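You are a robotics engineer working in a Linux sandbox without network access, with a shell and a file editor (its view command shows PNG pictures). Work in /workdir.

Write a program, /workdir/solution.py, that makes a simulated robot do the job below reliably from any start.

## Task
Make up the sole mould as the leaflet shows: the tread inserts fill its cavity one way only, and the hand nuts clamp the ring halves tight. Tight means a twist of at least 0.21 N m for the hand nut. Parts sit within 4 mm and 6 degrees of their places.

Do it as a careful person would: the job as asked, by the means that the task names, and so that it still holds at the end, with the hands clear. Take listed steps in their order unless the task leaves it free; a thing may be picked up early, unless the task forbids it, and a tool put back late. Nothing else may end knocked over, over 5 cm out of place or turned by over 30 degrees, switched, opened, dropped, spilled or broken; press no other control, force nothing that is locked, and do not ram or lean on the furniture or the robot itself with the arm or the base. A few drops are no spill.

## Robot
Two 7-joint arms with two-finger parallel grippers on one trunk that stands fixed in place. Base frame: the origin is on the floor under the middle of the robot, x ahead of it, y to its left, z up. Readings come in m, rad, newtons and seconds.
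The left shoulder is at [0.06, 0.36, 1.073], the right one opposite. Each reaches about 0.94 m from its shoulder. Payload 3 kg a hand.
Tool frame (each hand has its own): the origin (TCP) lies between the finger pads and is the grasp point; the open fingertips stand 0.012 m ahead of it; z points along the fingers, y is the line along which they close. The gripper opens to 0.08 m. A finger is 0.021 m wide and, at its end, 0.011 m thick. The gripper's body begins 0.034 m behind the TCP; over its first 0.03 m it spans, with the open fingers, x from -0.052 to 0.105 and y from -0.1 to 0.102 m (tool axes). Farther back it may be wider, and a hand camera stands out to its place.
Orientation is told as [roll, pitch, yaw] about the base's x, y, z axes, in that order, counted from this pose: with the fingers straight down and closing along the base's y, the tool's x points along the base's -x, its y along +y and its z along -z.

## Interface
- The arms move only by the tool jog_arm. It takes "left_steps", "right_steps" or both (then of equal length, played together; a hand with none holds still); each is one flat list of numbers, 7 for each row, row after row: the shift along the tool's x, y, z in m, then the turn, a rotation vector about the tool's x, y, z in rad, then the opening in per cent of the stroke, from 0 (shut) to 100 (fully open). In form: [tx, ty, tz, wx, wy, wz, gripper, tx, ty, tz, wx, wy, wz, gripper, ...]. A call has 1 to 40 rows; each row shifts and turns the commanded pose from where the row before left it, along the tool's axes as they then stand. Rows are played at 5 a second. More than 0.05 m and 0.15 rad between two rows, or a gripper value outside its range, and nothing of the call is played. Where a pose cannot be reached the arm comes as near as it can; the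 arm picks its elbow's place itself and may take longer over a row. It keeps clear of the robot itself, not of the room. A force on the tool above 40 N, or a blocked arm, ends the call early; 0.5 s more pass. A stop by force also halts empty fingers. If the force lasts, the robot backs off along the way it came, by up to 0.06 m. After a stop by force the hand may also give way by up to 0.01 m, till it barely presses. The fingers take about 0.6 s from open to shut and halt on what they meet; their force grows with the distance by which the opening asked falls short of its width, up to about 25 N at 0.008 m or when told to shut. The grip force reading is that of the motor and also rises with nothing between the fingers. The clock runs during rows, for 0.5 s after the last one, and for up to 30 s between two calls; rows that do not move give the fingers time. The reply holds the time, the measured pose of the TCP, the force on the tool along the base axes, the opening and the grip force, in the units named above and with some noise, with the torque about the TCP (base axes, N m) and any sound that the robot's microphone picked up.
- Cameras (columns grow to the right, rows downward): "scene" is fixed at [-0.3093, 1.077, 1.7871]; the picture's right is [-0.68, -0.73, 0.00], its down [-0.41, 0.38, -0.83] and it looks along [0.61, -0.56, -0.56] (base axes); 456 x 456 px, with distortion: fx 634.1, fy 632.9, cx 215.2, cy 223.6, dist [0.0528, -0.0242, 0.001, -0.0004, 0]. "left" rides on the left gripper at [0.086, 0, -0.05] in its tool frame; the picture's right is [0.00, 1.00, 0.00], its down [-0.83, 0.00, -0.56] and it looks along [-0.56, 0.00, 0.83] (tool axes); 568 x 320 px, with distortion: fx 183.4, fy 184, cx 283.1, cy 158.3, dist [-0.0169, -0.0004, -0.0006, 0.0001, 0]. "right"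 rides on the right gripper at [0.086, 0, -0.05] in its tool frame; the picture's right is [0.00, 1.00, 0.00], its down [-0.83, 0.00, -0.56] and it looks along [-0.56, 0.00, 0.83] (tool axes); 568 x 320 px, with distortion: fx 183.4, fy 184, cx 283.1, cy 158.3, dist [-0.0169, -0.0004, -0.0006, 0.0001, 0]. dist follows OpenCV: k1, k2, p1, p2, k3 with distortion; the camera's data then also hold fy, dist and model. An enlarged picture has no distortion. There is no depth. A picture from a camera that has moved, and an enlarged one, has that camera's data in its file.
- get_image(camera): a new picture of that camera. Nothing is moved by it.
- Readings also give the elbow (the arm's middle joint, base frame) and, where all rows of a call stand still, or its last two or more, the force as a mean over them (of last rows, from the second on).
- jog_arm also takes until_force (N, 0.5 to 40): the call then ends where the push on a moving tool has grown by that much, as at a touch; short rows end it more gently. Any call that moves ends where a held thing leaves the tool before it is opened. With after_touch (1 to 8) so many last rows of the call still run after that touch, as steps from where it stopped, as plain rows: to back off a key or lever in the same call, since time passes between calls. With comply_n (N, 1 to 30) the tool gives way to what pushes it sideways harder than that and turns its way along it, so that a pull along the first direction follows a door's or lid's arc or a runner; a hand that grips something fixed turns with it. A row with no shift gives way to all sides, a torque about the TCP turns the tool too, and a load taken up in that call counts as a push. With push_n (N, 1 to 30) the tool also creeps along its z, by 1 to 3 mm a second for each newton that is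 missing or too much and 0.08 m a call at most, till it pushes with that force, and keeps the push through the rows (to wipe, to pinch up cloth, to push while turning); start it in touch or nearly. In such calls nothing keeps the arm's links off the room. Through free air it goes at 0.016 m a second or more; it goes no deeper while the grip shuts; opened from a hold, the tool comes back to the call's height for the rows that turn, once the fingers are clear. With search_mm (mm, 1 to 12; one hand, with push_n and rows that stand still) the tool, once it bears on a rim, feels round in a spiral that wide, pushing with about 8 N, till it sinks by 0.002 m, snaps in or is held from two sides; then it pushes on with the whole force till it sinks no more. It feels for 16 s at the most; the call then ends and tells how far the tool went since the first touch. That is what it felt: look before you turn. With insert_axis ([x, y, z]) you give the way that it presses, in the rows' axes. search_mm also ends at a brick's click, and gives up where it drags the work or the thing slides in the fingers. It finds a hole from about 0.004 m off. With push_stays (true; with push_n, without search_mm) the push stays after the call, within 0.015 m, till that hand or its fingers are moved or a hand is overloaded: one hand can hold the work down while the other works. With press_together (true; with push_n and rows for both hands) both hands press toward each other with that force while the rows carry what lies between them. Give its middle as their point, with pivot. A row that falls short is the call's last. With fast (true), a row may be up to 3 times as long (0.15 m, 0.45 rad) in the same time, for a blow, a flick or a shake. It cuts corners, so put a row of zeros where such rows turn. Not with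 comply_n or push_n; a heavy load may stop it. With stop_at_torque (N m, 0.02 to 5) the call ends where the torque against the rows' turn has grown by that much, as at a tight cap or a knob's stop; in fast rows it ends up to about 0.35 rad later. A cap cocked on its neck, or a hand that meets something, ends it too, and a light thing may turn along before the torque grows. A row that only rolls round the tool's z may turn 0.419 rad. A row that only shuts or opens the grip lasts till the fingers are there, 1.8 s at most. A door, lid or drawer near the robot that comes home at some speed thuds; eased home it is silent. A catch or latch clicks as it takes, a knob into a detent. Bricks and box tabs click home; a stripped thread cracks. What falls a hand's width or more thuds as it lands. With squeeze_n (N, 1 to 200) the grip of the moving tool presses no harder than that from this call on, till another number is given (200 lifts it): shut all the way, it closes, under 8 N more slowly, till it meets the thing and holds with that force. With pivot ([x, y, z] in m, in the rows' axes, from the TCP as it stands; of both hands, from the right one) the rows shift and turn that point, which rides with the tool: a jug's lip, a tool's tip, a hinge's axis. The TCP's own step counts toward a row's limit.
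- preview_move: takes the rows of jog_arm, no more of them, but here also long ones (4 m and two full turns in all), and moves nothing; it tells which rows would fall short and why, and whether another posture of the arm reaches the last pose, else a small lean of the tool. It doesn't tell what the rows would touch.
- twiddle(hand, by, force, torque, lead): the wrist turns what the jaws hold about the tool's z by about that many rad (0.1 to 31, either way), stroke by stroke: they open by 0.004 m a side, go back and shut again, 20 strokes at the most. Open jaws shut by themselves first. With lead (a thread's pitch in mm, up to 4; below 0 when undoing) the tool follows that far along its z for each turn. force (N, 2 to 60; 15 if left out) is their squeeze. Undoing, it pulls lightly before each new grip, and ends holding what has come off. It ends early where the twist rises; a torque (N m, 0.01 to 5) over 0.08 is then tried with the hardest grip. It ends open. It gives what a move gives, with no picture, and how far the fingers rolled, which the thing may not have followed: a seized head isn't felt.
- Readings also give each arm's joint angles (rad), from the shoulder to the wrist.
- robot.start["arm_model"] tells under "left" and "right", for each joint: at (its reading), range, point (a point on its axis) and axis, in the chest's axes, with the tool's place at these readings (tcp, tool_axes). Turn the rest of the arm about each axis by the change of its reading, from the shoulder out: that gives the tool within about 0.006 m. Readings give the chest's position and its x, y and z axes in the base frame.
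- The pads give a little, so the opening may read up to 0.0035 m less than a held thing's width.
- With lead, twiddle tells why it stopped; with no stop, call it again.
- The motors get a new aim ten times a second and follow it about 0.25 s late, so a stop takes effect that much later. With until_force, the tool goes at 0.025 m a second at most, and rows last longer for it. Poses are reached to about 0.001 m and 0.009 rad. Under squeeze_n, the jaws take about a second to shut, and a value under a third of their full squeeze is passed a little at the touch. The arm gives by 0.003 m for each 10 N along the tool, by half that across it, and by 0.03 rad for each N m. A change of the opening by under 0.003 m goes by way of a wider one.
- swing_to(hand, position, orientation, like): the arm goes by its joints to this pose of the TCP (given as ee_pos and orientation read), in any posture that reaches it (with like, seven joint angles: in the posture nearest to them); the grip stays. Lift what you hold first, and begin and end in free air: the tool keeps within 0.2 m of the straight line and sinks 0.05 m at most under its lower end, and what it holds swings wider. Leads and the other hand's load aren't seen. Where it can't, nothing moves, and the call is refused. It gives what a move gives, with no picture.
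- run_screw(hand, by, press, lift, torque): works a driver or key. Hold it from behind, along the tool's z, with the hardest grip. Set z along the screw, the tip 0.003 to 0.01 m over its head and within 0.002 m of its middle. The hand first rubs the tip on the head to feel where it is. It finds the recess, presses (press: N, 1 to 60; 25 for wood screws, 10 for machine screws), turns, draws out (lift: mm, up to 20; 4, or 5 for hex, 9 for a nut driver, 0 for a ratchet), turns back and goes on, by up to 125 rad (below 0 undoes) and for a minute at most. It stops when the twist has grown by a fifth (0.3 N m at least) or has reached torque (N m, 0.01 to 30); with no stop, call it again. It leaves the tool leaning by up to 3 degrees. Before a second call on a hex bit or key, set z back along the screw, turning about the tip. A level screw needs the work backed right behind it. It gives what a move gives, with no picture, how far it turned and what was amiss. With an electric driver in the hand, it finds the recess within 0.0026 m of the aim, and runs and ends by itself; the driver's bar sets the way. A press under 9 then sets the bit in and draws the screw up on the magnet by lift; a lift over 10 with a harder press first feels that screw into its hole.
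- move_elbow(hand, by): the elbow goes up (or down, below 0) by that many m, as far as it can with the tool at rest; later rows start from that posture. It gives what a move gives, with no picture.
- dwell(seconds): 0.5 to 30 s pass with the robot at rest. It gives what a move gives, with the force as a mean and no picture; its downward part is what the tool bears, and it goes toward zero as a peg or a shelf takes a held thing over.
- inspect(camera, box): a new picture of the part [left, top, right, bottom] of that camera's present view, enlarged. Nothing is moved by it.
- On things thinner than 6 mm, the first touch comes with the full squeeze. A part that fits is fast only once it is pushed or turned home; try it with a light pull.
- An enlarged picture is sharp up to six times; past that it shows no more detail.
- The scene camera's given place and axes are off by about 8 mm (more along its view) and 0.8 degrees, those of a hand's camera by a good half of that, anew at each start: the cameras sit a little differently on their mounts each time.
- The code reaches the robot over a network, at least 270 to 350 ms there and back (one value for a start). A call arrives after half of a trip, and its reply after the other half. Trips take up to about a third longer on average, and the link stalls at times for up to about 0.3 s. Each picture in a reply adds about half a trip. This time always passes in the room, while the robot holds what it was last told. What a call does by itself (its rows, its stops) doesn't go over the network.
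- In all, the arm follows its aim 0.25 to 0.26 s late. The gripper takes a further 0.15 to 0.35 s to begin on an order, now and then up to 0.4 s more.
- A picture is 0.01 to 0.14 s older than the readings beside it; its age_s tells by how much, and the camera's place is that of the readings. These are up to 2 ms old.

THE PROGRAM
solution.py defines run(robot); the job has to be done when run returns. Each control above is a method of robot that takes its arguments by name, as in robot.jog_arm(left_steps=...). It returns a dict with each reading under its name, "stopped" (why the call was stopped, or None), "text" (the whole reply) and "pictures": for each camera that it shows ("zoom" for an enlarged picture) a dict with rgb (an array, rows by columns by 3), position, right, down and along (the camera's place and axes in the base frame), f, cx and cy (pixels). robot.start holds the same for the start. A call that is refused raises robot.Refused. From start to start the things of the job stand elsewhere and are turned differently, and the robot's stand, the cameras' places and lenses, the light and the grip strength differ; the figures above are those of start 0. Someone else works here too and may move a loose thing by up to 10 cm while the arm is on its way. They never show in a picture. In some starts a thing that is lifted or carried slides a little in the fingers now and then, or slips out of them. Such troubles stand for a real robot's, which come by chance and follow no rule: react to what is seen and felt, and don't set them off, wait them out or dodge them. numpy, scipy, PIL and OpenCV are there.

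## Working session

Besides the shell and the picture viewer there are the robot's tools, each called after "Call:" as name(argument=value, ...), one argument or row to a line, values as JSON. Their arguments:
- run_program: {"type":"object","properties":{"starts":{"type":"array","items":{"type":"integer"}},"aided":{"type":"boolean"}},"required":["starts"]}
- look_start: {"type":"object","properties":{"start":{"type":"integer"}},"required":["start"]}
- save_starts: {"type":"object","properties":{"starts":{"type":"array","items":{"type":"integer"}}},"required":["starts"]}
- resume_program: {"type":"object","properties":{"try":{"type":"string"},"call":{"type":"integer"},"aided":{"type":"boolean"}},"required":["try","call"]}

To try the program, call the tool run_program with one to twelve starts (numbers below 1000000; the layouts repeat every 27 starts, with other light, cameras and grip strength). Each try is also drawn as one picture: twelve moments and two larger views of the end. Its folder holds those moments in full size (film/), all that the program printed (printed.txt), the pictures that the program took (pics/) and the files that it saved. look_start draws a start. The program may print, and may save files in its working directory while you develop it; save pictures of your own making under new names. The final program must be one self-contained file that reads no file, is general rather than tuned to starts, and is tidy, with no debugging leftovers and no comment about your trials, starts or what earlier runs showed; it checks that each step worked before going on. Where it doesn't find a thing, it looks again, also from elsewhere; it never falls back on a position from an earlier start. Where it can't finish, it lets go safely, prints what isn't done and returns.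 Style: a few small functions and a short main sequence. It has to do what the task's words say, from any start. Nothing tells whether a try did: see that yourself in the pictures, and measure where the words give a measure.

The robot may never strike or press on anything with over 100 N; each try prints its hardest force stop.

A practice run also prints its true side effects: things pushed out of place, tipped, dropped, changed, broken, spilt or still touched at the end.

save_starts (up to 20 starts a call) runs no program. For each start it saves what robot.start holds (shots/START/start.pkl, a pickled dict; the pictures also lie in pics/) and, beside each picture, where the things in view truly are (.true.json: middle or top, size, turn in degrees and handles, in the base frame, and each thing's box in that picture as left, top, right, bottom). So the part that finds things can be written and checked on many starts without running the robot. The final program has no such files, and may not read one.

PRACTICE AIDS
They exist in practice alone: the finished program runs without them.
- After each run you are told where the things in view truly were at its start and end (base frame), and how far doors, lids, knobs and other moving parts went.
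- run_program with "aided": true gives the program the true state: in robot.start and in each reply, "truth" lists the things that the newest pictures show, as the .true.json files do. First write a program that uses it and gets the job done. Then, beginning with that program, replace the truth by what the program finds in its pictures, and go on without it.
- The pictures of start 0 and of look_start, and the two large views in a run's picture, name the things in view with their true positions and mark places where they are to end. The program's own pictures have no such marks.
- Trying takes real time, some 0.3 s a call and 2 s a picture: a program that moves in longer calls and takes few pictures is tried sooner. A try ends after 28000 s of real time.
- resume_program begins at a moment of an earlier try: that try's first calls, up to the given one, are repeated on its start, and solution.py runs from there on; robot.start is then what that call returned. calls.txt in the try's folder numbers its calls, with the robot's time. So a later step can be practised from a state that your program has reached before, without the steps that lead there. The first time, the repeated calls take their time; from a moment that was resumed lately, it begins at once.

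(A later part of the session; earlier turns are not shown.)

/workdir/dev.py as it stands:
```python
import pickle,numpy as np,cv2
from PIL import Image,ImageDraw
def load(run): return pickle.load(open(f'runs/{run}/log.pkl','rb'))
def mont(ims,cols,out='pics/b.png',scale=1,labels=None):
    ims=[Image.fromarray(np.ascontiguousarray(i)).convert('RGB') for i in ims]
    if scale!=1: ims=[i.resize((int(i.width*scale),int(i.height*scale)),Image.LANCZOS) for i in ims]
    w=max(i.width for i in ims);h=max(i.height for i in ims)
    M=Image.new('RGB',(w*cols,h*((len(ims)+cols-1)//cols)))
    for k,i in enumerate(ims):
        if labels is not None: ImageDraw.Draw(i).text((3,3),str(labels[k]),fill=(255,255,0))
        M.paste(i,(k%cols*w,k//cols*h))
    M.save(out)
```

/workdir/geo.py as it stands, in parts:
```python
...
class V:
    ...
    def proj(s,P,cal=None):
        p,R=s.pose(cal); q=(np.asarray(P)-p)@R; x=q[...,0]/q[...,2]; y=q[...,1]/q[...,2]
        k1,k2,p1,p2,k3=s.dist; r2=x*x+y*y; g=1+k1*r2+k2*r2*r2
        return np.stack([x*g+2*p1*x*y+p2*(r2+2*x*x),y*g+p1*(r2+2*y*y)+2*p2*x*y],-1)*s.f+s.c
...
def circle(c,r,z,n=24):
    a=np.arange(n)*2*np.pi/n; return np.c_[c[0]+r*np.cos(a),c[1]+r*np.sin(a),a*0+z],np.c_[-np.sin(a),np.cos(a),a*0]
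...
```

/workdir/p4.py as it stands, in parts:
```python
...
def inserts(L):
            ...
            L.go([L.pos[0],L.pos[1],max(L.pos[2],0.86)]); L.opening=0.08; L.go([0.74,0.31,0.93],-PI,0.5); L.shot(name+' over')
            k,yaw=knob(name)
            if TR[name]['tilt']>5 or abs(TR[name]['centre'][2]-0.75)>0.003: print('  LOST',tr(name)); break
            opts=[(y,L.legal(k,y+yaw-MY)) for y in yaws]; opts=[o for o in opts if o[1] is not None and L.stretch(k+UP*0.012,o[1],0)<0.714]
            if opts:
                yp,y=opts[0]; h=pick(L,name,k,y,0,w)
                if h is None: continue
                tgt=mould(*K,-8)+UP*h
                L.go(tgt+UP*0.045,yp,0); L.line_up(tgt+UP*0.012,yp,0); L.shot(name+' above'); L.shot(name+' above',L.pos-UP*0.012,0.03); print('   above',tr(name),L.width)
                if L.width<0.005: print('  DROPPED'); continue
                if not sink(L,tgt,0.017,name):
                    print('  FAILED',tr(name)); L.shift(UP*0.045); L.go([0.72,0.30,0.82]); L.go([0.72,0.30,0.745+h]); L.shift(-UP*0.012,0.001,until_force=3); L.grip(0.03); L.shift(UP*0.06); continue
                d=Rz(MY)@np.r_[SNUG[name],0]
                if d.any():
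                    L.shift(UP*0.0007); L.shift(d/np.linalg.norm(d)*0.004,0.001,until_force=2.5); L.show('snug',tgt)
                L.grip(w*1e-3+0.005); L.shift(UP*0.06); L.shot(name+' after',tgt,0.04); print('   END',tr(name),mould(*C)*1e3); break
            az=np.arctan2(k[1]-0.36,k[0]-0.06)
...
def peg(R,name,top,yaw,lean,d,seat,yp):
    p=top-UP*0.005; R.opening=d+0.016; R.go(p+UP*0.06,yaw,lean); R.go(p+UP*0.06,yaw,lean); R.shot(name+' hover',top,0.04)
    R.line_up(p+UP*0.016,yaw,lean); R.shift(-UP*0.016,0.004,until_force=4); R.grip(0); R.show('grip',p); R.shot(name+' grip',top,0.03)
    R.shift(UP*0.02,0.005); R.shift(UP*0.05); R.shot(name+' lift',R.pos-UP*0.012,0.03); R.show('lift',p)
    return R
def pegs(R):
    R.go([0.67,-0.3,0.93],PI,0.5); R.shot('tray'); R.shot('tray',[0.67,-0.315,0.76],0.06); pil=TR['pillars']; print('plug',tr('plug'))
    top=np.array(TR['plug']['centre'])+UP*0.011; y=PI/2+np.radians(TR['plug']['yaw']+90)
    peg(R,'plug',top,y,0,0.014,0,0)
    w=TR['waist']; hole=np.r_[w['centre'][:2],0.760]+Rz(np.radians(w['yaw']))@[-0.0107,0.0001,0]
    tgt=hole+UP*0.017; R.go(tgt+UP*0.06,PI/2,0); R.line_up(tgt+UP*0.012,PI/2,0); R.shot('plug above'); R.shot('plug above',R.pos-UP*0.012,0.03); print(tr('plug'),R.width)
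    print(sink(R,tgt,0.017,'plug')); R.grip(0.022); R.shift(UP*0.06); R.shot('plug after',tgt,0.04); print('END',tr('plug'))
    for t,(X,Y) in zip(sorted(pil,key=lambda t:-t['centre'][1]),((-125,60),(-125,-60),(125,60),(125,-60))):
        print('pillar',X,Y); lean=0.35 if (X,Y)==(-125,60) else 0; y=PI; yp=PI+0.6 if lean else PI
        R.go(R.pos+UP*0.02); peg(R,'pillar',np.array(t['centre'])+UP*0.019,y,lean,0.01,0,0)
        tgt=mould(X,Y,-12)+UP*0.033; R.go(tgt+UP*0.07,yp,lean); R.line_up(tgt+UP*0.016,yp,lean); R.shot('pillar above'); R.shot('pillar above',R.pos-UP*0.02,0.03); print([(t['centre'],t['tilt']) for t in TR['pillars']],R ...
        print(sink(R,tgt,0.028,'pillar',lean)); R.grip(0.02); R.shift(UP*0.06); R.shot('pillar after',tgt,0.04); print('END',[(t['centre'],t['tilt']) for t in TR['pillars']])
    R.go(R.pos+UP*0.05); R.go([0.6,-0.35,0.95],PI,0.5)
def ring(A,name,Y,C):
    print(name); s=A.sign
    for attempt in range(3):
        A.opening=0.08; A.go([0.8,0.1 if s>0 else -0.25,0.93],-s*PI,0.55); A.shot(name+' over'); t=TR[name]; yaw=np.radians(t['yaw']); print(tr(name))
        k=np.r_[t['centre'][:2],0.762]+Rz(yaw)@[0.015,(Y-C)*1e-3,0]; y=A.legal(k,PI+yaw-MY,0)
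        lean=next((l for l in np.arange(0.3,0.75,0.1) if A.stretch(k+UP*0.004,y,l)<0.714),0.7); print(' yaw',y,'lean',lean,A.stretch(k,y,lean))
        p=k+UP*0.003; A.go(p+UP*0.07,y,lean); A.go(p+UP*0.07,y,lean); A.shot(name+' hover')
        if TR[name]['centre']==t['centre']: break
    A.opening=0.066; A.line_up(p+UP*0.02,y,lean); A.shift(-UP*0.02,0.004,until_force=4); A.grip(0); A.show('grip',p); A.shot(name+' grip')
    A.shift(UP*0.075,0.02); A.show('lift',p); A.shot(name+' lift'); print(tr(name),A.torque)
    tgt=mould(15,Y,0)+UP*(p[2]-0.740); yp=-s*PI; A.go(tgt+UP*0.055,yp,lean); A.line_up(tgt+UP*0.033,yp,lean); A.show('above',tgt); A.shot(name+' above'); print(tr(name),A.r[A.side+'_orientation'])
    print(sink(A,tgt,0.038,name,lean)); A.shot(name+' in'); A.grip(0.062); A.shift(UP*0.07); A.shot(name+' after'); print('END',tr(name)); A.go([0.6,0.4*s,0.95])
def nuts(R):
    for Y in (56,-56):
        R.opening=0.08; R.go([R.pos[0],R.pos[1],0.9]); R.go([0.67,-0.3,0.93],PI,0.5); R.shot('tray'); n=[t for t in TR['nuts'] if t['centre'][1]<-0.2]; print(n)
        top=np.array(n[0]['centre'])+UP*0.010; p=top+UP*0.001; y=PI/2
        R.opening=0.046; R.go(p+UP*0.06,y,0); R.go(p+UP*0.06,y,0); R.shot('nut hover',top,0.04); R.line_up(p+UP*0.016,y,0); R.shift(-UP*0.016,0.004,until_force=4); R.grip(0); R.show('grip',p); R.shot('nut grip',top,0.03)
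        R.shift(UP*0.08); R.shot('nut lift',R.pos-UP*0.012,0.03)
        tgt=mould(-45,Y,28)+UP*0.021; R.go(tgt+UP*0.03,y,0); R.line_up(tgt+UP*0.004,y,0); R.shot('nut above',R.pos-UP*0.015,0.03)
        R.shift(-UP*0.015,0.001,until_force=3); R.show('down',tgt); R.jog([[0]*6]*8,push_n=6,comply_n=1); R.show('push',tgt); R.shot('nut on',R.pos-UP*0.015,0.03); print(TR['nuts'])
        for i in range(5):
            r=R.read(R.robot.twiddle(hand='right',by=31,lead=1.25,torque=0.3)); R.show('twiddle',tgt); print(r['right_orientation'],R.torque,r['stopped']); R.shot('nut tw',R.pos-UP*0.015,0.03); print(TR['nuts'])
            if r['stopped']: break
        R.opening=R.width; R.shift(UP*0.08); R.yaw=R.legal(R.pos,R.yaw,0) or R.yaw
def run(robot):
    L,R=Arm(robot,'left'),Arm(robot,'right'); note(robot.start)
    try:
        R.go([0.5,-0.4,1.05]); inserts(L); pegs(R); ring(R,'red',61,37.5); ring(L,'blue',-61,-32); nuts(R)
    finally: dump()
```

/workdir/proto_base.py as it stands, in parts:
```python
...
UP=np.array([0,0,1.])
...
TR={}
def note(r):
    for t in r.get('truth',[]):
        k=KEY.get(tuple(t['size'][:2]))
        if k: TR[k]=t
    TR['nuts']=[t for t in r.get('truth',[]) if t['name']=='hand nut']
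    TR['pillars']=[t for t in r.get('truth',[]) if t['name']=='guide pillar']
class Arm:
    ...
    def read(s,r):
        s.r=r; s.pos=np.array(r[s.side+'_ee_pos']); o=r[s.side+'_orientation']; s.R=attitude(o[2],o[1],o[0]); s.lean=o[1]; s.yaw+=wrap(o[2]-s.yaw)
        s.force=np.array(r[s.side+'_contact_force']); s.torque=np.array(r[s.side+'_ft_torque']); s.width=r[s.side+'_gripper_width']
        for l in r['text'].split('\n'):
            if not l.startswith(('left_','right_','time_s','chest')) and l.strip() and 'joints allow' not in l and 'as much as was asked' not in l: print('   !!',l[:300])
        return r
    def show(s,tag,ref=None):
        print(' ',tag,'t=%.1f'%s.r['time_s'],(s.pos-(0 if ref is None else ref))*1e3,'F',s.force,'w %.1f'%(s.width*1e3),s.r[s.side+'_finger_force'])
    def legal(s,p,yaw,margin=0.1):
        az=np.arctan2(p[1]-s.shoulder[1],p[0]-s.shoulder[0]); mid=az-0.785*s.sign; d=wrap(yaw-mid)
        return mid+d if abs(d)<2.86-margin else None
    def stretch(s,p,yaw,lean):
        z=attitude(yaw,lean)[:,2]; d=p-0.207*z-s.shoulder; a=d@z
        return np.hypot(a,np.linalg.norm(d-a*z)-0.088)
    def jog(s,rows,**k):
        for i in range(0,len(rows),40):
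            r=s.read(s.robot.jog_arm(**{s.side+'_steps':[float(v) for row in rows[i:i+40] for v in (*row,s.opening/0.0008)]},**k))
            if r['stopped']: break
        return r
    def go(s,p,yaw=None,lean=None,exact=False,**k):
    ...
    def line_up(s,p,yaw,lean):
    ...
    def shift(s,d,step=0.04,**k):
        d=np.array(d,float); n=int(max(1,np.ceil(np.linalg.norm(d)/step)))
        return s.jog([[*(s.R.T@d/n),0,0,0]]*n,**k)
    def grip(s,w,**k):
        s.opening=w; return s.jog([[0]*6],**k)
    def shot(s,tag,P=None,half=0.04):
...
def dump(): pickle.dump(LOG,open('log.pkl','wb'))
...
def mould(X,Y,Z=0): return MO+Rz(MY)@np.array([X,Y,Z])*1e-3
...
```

View /workdir/pics/b.png

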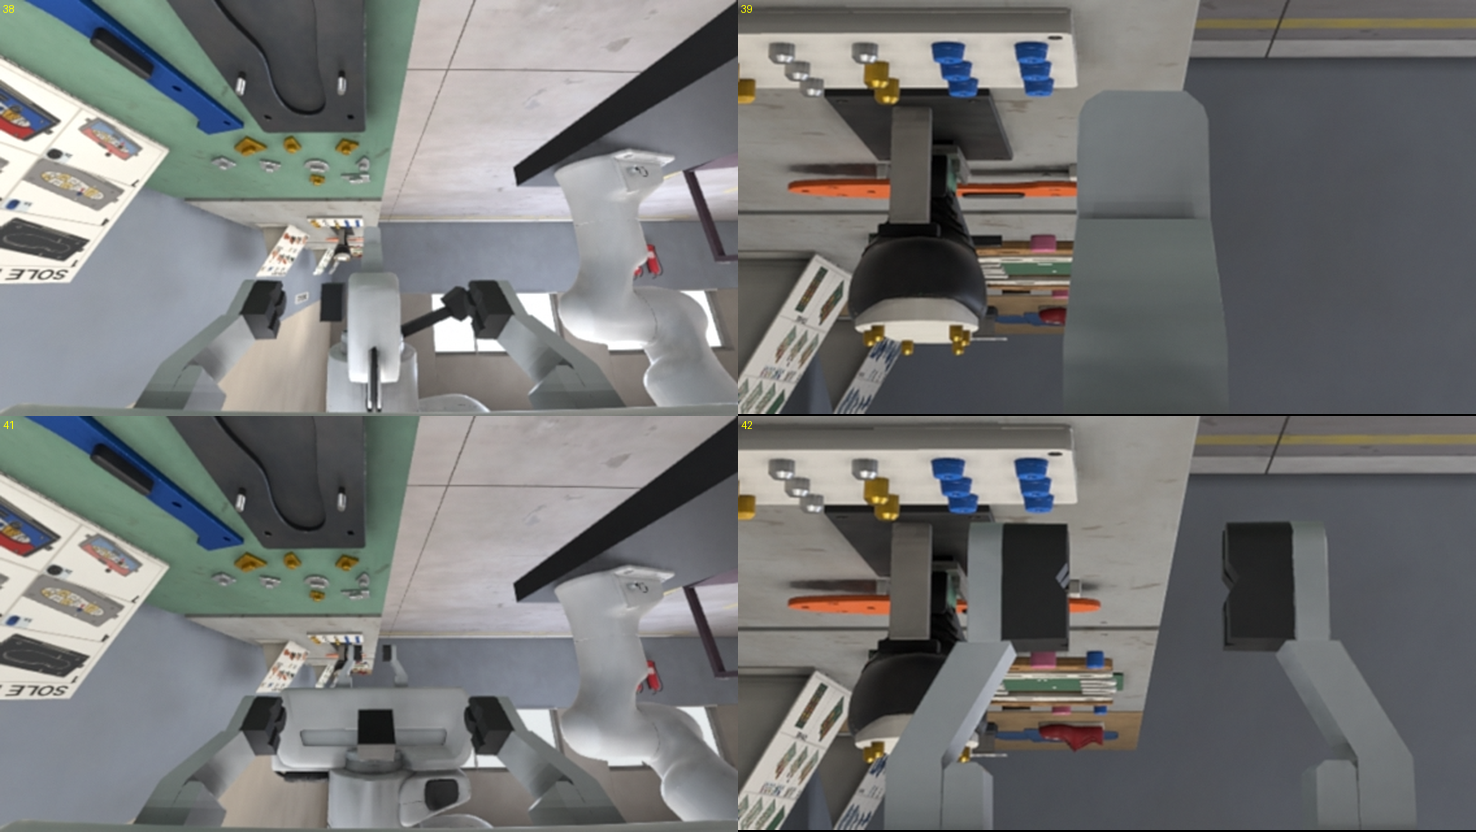

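```bash
cd /workdir; cat > p5.py <<'E'
def run(robot):
    L,R=Arm(robot,'left'),Arm(robot,'right'); note(robot.start); L.show('at'); print(L.r['left_joint angles'],L.r['left_elbow'])
    R.go([0.75,-0.3,0.9],PI/2,0); R.go([0.72,-0.22,0.83],PI/2,0); R.shot('w'); R.shot('z',[0.77,0.05,0.81],0.09)
    r=robot.inspect(camera='scene',box=[130,130,280,280]); LOG.append(dict(pic=r['pictures']['zoom'],tag='s'))
    dump()
E
cat proto_base.py p5.py > solution.py; sed -n '672,684p' runs/014_start1/calls.txt
```

```text
672 888.9 s jog_arm
673 890.9 s jog_arm
674 892.8 s jog_arm
675 893.1 s get_image
676 895.0 s jog_arm
677 895.3 s get_image
678 897.8 s jog_arm
679 898.8 s jog_arm
680 899.8 s jog_arm
681 900.8 s jog_arm
682 901.8 s jog_arm
683 902.8 s jog_arm
684 903.1 s get_image
```

Call:
resume_program(
  try="014_start1",
  call=674,
  aided=true,
)

```text
start 1: the program ran to its end; ended at 873 s after 5 calls; force stops 1, the hardest at 40 N; side effects: md ring0 is still touched; picture: runs/015_start1/film.png
truly, at the start (base frame, m): heel tip insert middle [0.722, 0.331, 0.75], turned 72.0 degrees; heel insert middle [0.843, 0.251, 0.75], turned -58.0 degrees; waist insert middle [0.634, 0.417, 0.75], turned -77.0 degrees; size plug middle [0.645, -0.32, 0.767], turned -83.0 degrees; ball insert middle [0.931, 0.32, 0.75], turned 28.0 degrees; ball insert middle [0.648, 0.25, 0.75], turned -35.0 degrees; tread insert middle [0.739, 0.42, 0.75], turned -116.0 degrees; tread insert middle [0.833, 0.336, 0.75], turned 157.0 degrees; toe insert middle [0.61, 0.324, 0.75], turned -126.0 degrees; toe insert middle [0.755, 0.238, 0.75], turned -88.0 degrees; guide pillar middle [0.698, -0.249, 0.763], turned -90.0 degrees; guide pillar middle [0.698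, -0.293, 0.763], turned -90.0 degrees; guide pillar middle [0.698, -0.337, 0.763], turned -90.0 degrees; guide pillar middle [0.698, -0.381, 0.763], turned -90.0 degrees; ring half middle [0.892, 0.049, 0.755], turned -76.0 degrees; ring half middle [0.912, -0.276, 0.755], turned -80.0 degrees
truly, at the end (base frame, m): heel tip insert middle [0.69, 0.1, 0.77], turned -90.0 degrees; heel insert middle [0.689, 0.064, 0.77], turned -90.0 degrees; waist insert middle [0.689, 0.016, 0.77], turned -90.0 degrees; size plug middle [0.688, 0.027, 0.771], turned -89.0 degrees; ball insert middle [0.673, -0.028, 0.776], turned -90.0 degrees; ball insert middle [0.711, -0.028, 0.77], turned -90.0 degrees; tread insert middle [0.675, -0.063, 0.77], turned -89.0 degrees; tread insert middle [0.714, -0.064, 0.77], turned -90.0 degrees; toe insert middle [0.681, -0.1, 0.77], turned -89.0 degrees; toe insert middle [0.714, -0.102, 0.77], turned -90.0 degrees; guide pillar middle [0.737, 0.122, 0.775], turned -73.0 degrees; guide pillar middle [0.698, -0.293, 0.763], turned -90.0 degrees; guide pillar middle [0.75, -0.125, 0.773], turned -89.0 degrees; guide pillar middle [0.615, -0.126, 0.775], turned -89.0 degrees; ring half middle [0.893, 0.047, 0.755], turned -76.0 degrees; ring half middle [0.912, -0.276, 0.755], turned -80.0 degrees
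   !! stops so far: 1, the hardest at 40 N
   !! stops so far: 1, the hardest at 40 N
  at t=866.4 [868.3  27.  776.1] F [-0.3 -0.1 -0.2] w 51.6 22.5
[0.407, 1.459, 0.059, 0.614, -0.833, 0.628, -1.915] [0.3551, 0.2257, 1.0268]
   !! stops so far: 1, the hardest at 40 N
   !! stops so far: 1, the hardest at 40 N
```

```bash
cd /workdir; python -c "
from dev import *
L=load('015_start1')
mont([l['pic']['rgb'] for l in L],3,scale=1)
"
```

```text
(no output)
```

View /workdir/pics/b.png

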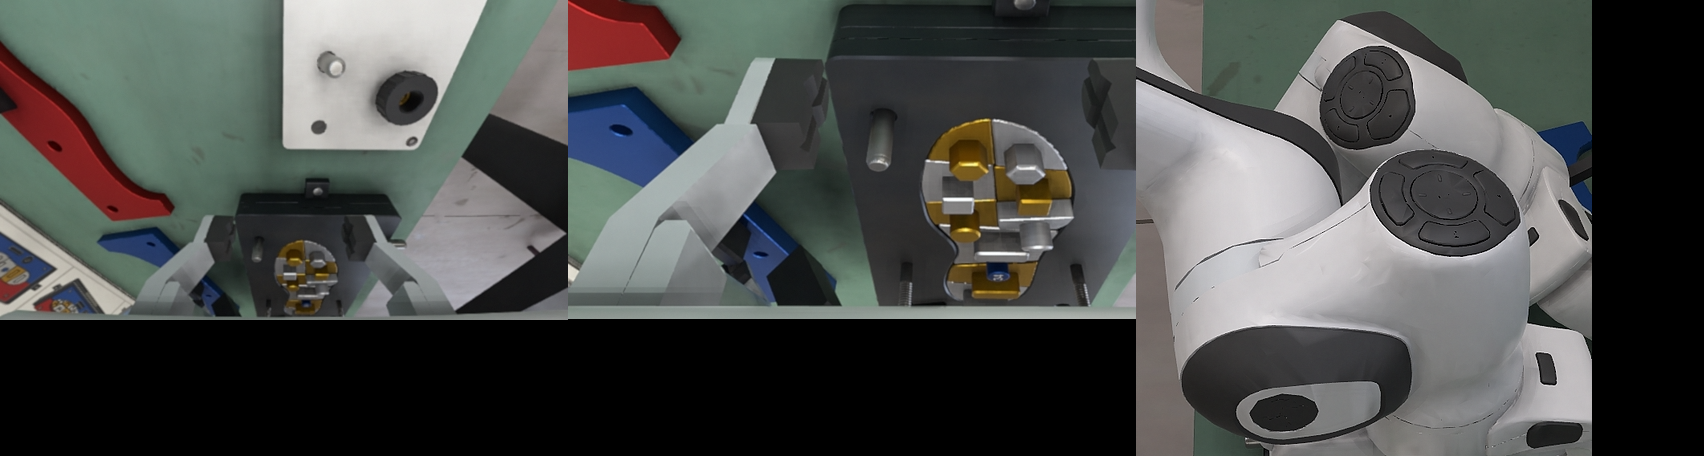

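```bash
cd /workdir; cat > p5.py <<'E'
def run(robot):
    L,R=Arm(robot,'left'),Arm(robot,'right'); note(robot.start)
    R.go([0.55,-0.35,1.1],PI/2,0)
    L.go([0.6,0.25,0.95],-PI,0); L.go([0.6,0.25,0.95],-PI,0)
    R.go([0.6,-0.05,1.18],PI/2,-0.6); R.shot('w'); LOG[-1]['other']=(L.pos.copy(),L.R.copy()); R.shot('z',[0.6,0.25,1.05],0.15); LOG[-1]['other']=(L.pos.copy(),L.R.copy())
    L.go([0.6,0.25,0.95],-PI/2,0); R.shot('z',[0.6,0.25,1.05],0.15); LOG[-1]['other']=(L.pos.copy(),L.R.copy())
    R.go([0.6,-0.3,1.0],PI/2,0); L.go([0.55,0.45,1.0],-PI/2,0)
    for Y,xy in ((56,(0.65,-0.275)),(-56,(0.632,-0.365))):
        top=np.array([*xy,0.776]); p=top+UP*0.001; y=PI/2
        R.opening=0.046; R.go(p+UP*0.06,y,0); R.go(p+UP*0.06,y,0); R.shot('nut hover',top,0.04); R.line_up(p+UP*0.016,y,0); R.shift(-UP*0.016,0.004,until_force=4); R.grip(0); R.show('grip',p); R.shot('nut grip',top,0.03)
        R.shift(UP*0.08); R.shot('nut lift',R.pos-UP*0.012,0.03)
        tgt=mould(-45,Y,30)+UP*0.021; R.go(tgt+UP*0.03,y,0); R.line_up(tgt+UP*0.004,y,0); R.shot('nut above',R.pos-UP*0.015,0.03)
        R.shift(-UP*0.015,0.001,until_force=3); R.show('down',tgt); R.jog([[0]*6]*8,push_n=6,comply_n=1); R.show('push',tgt); R.shot('nut on',R.pos-UP*0.015,0.03); print(TR['nuts'])
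        for i in range(2):
            r=R.read(R.robot.twiddle(hand='right',by=20,lead=1.25,torque=0.3)); R.show('twiddle',tgt); print(r['right_orientation'],R.torque,r['stopped']); R.shot('nut tw',R.pos-UP*0.015,0.03); print(TR['nuts'])
            if r['stopped']: break
        R.opening=R.width; R.shift(UP*0.08); R.yaw=R.legal(R.pos,R.yaw,0) or R.yaw
    dump()
E
cat proto_base.py p5.py > solution.py
```

```text
(no output)
```

Call:
run_program(
  starts=[1],
  aided=true,
)

```text
start 1: the program ran to its end; ended at 373 s after 90 calls; force stops 0; side effects: none; picture: runs/016_start1/film.png
truly, at the start (base frame, m): heel tip insert middle [0.722, 0.331, 0.75], turned 72.0 degrees; heel insert middle [0.843, 0.251, 0.75], turned -58.0 degrees; waist insert middle [0.634, 0.417, 0.75], turned -77.0 degrees; size plug middle [0.645, -0.32, 0.767], turned -83.0 degrees; ball insert middle [0.931, 0.32, 0.75], turned 28.0 degrees; ball insert middle [0.648, 0.25, 0.75], turned -35.0 degrees; tread insert middle [0.739, 0.42, 0.75], turned -116.0 degrees; tread insert middle [0.833, 0.336, 0.75], turned 157.0 degrees; toe insert middle [0.61, 0.324, 0.75], turned -126.0 degrees; toe insert middle [0.755, 0.238, 0.75], turned -88.0 degrees; guide pillar middle [0.698, -0.249, 0.763], turned -90.0 degrees; guide pillar middle [0.698, -0.293, 0.763], turned -90.0 degrees; guide pillar middle [0.698, -0.337, 0.763], turned -90.0 degrees; guide pillar middle [0.698, -0.381, 0.763], turned -90.0 degrees; ring half middle [0.892, 0.049, 0.755], turned -76.0 degrees; ring half middle [0.912, -0.276, 0.755], turned -80.0 degrees
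truly, at the end (base frame, m): heel tip insert middle [0.722, 0.331, 0.75], turned 72.0 degrees; heel insert middle [0.843, 0.251, 0.75], turned -58.0 degrees; waist insert middle [0.634, 0.417, 0.75], turned -77.0 degrees; size plug middle [0.645, -0.32, 0.767], turned -83.0 degrees; ball insert middle [0.931, 0.32, 0.75], turned 28.0 degrees; ball insert middle [0.648, 0.25, 0.75], turned -35.0 degrees; tread insert middle [0.739, 0.42, 0.75], turned -116.0 degrees; tread insert middle [0.833, 0.336, 0.75], turned 157.0 degrees; toe insert middle [0.61, 0.324, 0.75], turned -126.0 degrees; toe insert middle [0.755, 0.238, 0.75], turned -88.0 degrees; guide pillar middle [0.698, -0.249, 0.763], turned -90.0 degrees; guide pillar middle [0.698, -0.293, 0.763], turned -90.0 degrees; guide pillar middle [0.698, -0.337, 0.763], turned -90.0 degrees; guide pillar middle [0.698, -0.381, 0.763], turned -90.0 degrees; ring half middle [0.892, 0.049, 0.755], turned -76.0 degrees; ring half middle [0.912, -0.276, 0.755], turned -80.0 degrees
  grip t=37.3 [-1.3  0.9  0.1] F [ 0.3 -1.5 -0.2] w 28.5 21.4
  down t=55.0 [ 0.  -0.2 -7.6] F [ 0.9  0.2 -1.1] w 28.5 22.0
  push t=57.4 [-0.1 -0.2 -7.6] F [3.  2.  5.3] w 28.5 22.4
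[]
   !! fingers rolled: 18.675
   !! strokes: 7
  twiddle t=122.3 [ -0.3  -0.4 -11.4] F [-0.6  0.4  0.6] w 44.4 0.1
[-0.008, -0.013, -1.421] [-0.  0.  0.] None
[]
   !! fingers rolled: 15.533
   !! strokes: 6
  twiddle t=189.7 [ -0.1  -0.7 -12.7] F [ 0.1 -0.8  0.4] w 44.8 0.2
[-0.013, -0.005, -1.257] [ 0. -0.  0.] None
[]
  grip t=214.4 [ 0.5 -1.6 -0.6] F [1.  0.5 0.8] w 29.3 21.7
  down t=236.5 [-0.1 -1.6 -9.5] F [ 0.3 -0.2  0. ] w 29.3 21.9
  push t=238.9 [-0.1 -1.7 -9.5] F [2.1 1.1 6.8] w 29.3 21.8
[]
   !! fingers rolled: 18.85
   !! strokes: 7
  twiddle t=305.9 [ 0.7 -0.3 -9.8] F [ 0.3  0.4 -0.2] w 45.2 0.0
[-0.01, 0.007, -1.58] [ 0. -0. -0.] None
[]
   !! fingers rolled: 15.533
   !! strokes: 6
  twiddle t=371.1 [ -0.1  -0.6 -13.3] F [-0.4  0.2 -0.2] w 45.2 0.0
[0.0, 0.008, -1.415] [ 0.  0. -0.] None
[]
```

```bash
cd /workdir; python - <<'E'
from geo import *
L=load('016_start1'); ims=[]
for l in L[1:3]:
    v=V(l); p,R=l['other']; im=cv2.resize(v.rgb,None,fx=1.5,fy=1.5,interpolation=cv2.INTER_CUBIC); ax=R[:,0] if l is L[1] else R[:,1]
    for a in np.arange(-0.12,0.121,0.02):
        for b in np.arange(0,0.25,0.02):
            u=(v.proj(p+ax*a-R[:,2]*b)*1.5).astype(int); cv2.circle(im,tuple(u),2 if abs(a)>1e-6 and abs(b-0.1)>1e-6 else 3,(255,0,0) if a>0 else (0,0,255),-1)
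    ims.append(im)
mont(ims,2)
mont([l['pic']['rgb'] for l in L[3:]],3,out='pics/c.png',labels=[l['tag'] for l in L[3:]],scale=0.8)
E
```

```text
(no output)
```

View /workdir/pics/b.png

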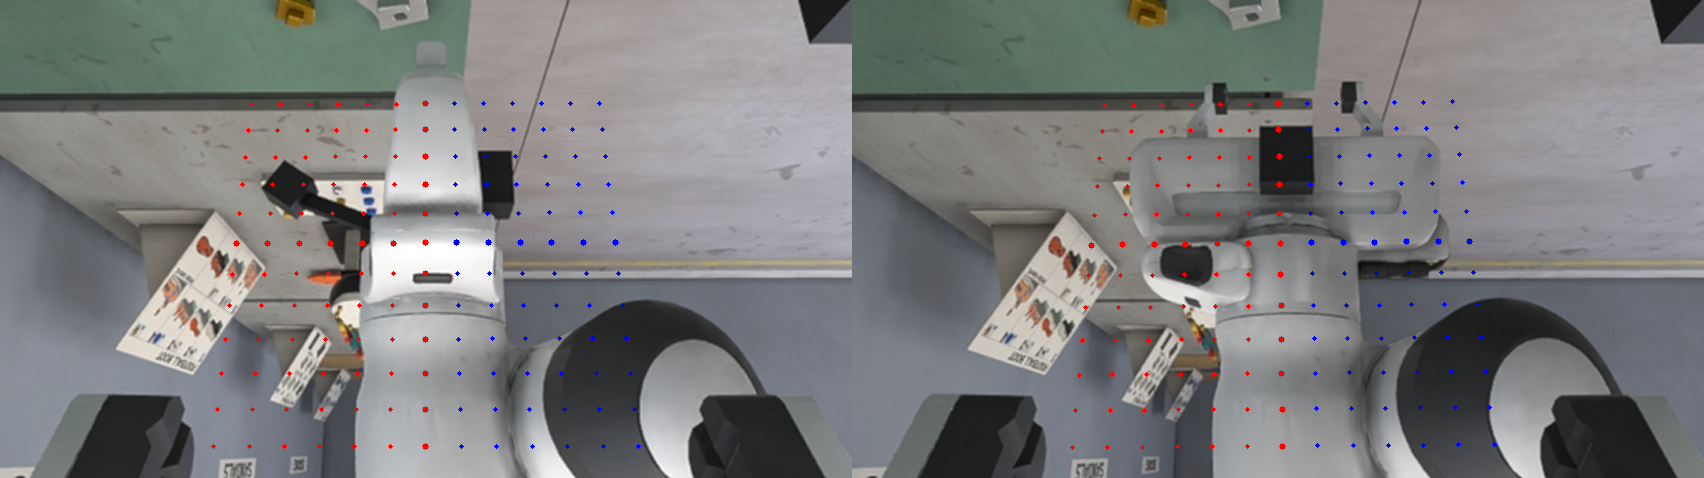

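View /workdir/pics/c.png

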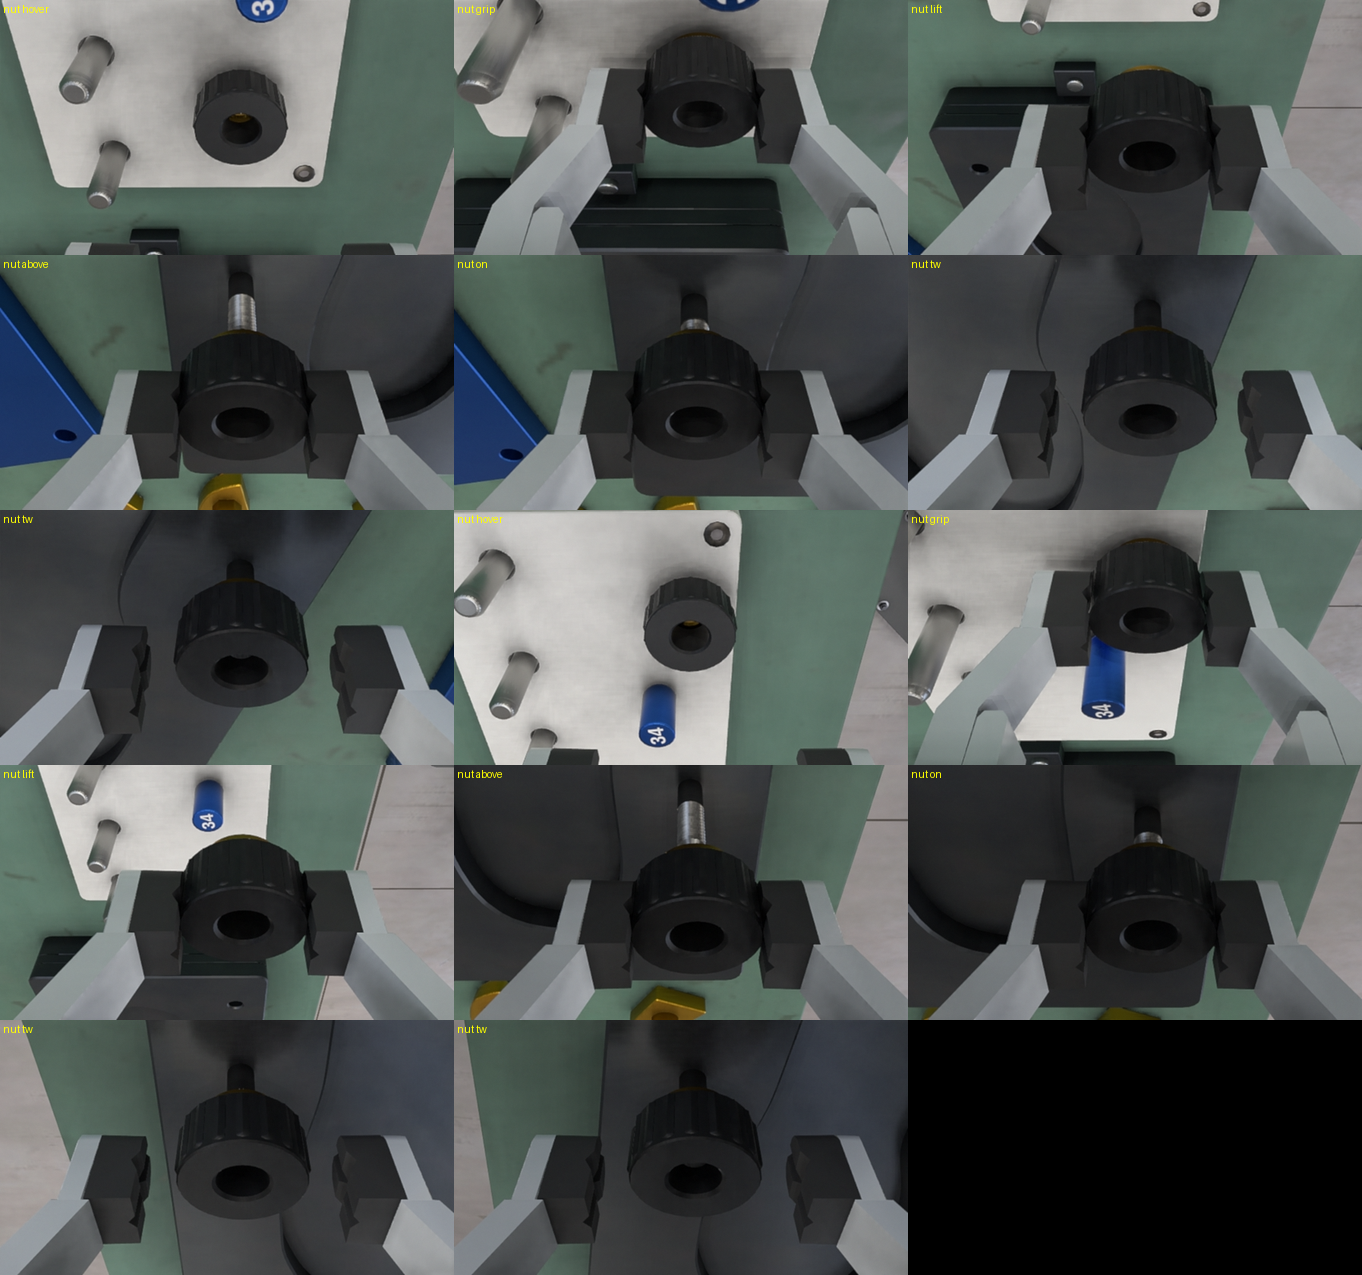

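```bash
cd /workdir; python - <<'E'
s=open('p4.py').read()
s=s.replace("p=top-UP*0.005; R.opening","p=top-UP*(0.005 if name=='pillar' else -0.001); R.opening")
s=s.replace("tgt=hole+UP*0.017;","tgt=hole+UP*0.023;").replace("R.line_up(tgt+UP*0.012,PI/2,0)","R.line_up(tgt+UP*0.012,PI/2,0)")
s=s.replace("tgt=mould(15,Y,0)+UP*(p[2]-0.740)","tgt=mould(15,Y,2)+UP*(A_z-0.740)").replace("A.show('grip',p); A.shot(name+' grip')\n","A.show('grip',p); A_z=A.pos[2]; A.shot(name+' grip')\n")
s=s.replace("np.arange(0.3,0.75,0.1) if A.stretch(k+UP*0.004,y,l)<0.714),0.7)","np.arange(0.3,0.6,0.1) if A.stretch(k+UP*0.006,y,l)<0.714),0.6)").replace("p=k+UP*0.003; A.go","p=k+UP*0.006; A.go")
s=s.replace("tgt=mould(X,Y,-12)+UP*0.033","tgt=mould(X,Y,-14)+UP*0.033").replace("R.line_up(tgt+UP*0.016,yp,lean)","R.line_up(tgt+UP*0.019,yp,lean)")
s=s.replace("L.line_up(tgt+UP*0.012,yp,0)","L.line_up(tgt+UP*0.013,yp,0)")
s=s.replace("ring(R,'red',61,37.5); ring(L,'blue',-61,-32); nuts(R)","ring(L,'blue',-61,-32); ring(R,'red',61,37.5); nuts(R)")
s=s.replace("n=[t for t in TR['nuts'] if t['centre'][1]<-0.2]; print(n)\n        top=np.array(n[0]['centre'])+UP*0.010; p=top+UP*0.001; y=PI/2",
"""pic=R.shot('tray',[0.66,-0.315,0.76],0.06)
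        m=(pic['rgb'].max(2)<70).astype(np.uint8); m=cv2.morphologyEx(m,cv2.MORPH_CLOSE,np.ones((15,15))); m=cv2.morphologyEx(m,cv2.MORPH_OPEN,np.ones((25,25))); n,_,st,ce=cv2.connectedComponentsWithStats(m); c=[]
        for u,v in ce[1:]:
            d=np.array(pic['along'])+np.array(pic['right'])*(u-pic['cx'])/pic['f']+np.array(pic['down'])*(v-pic['cy'])/pic['f']; c.append(pic['position']+d*(0.77-pic['position'][2])/d[2])
        c=[q for q in c if q[1]<-0.22]; print(c); top=c[0]+UP*0.006; p=top+UP*0.001
        for y in (PI/2,PI,PI/2,PI):
            R.opening=0.055; R.go(p+UP*0.03,y,0); R.go(p+UP*0.03,y,0); R.shift(-UP*0.03,0.004,until_force=3); R.grip(0); R.grip(0.05); R.shift(UP*0.03)
        y=PI/2""")
s=s.replace("tgt=mould(-45,Y,28)+UP*0.021","tgt=mould(-45,Y,30)+UP*0.021")
open('p4.py','w').write(s)
E
cat proto_base.py p4.py > solution.py
```

```text
(no output)
```

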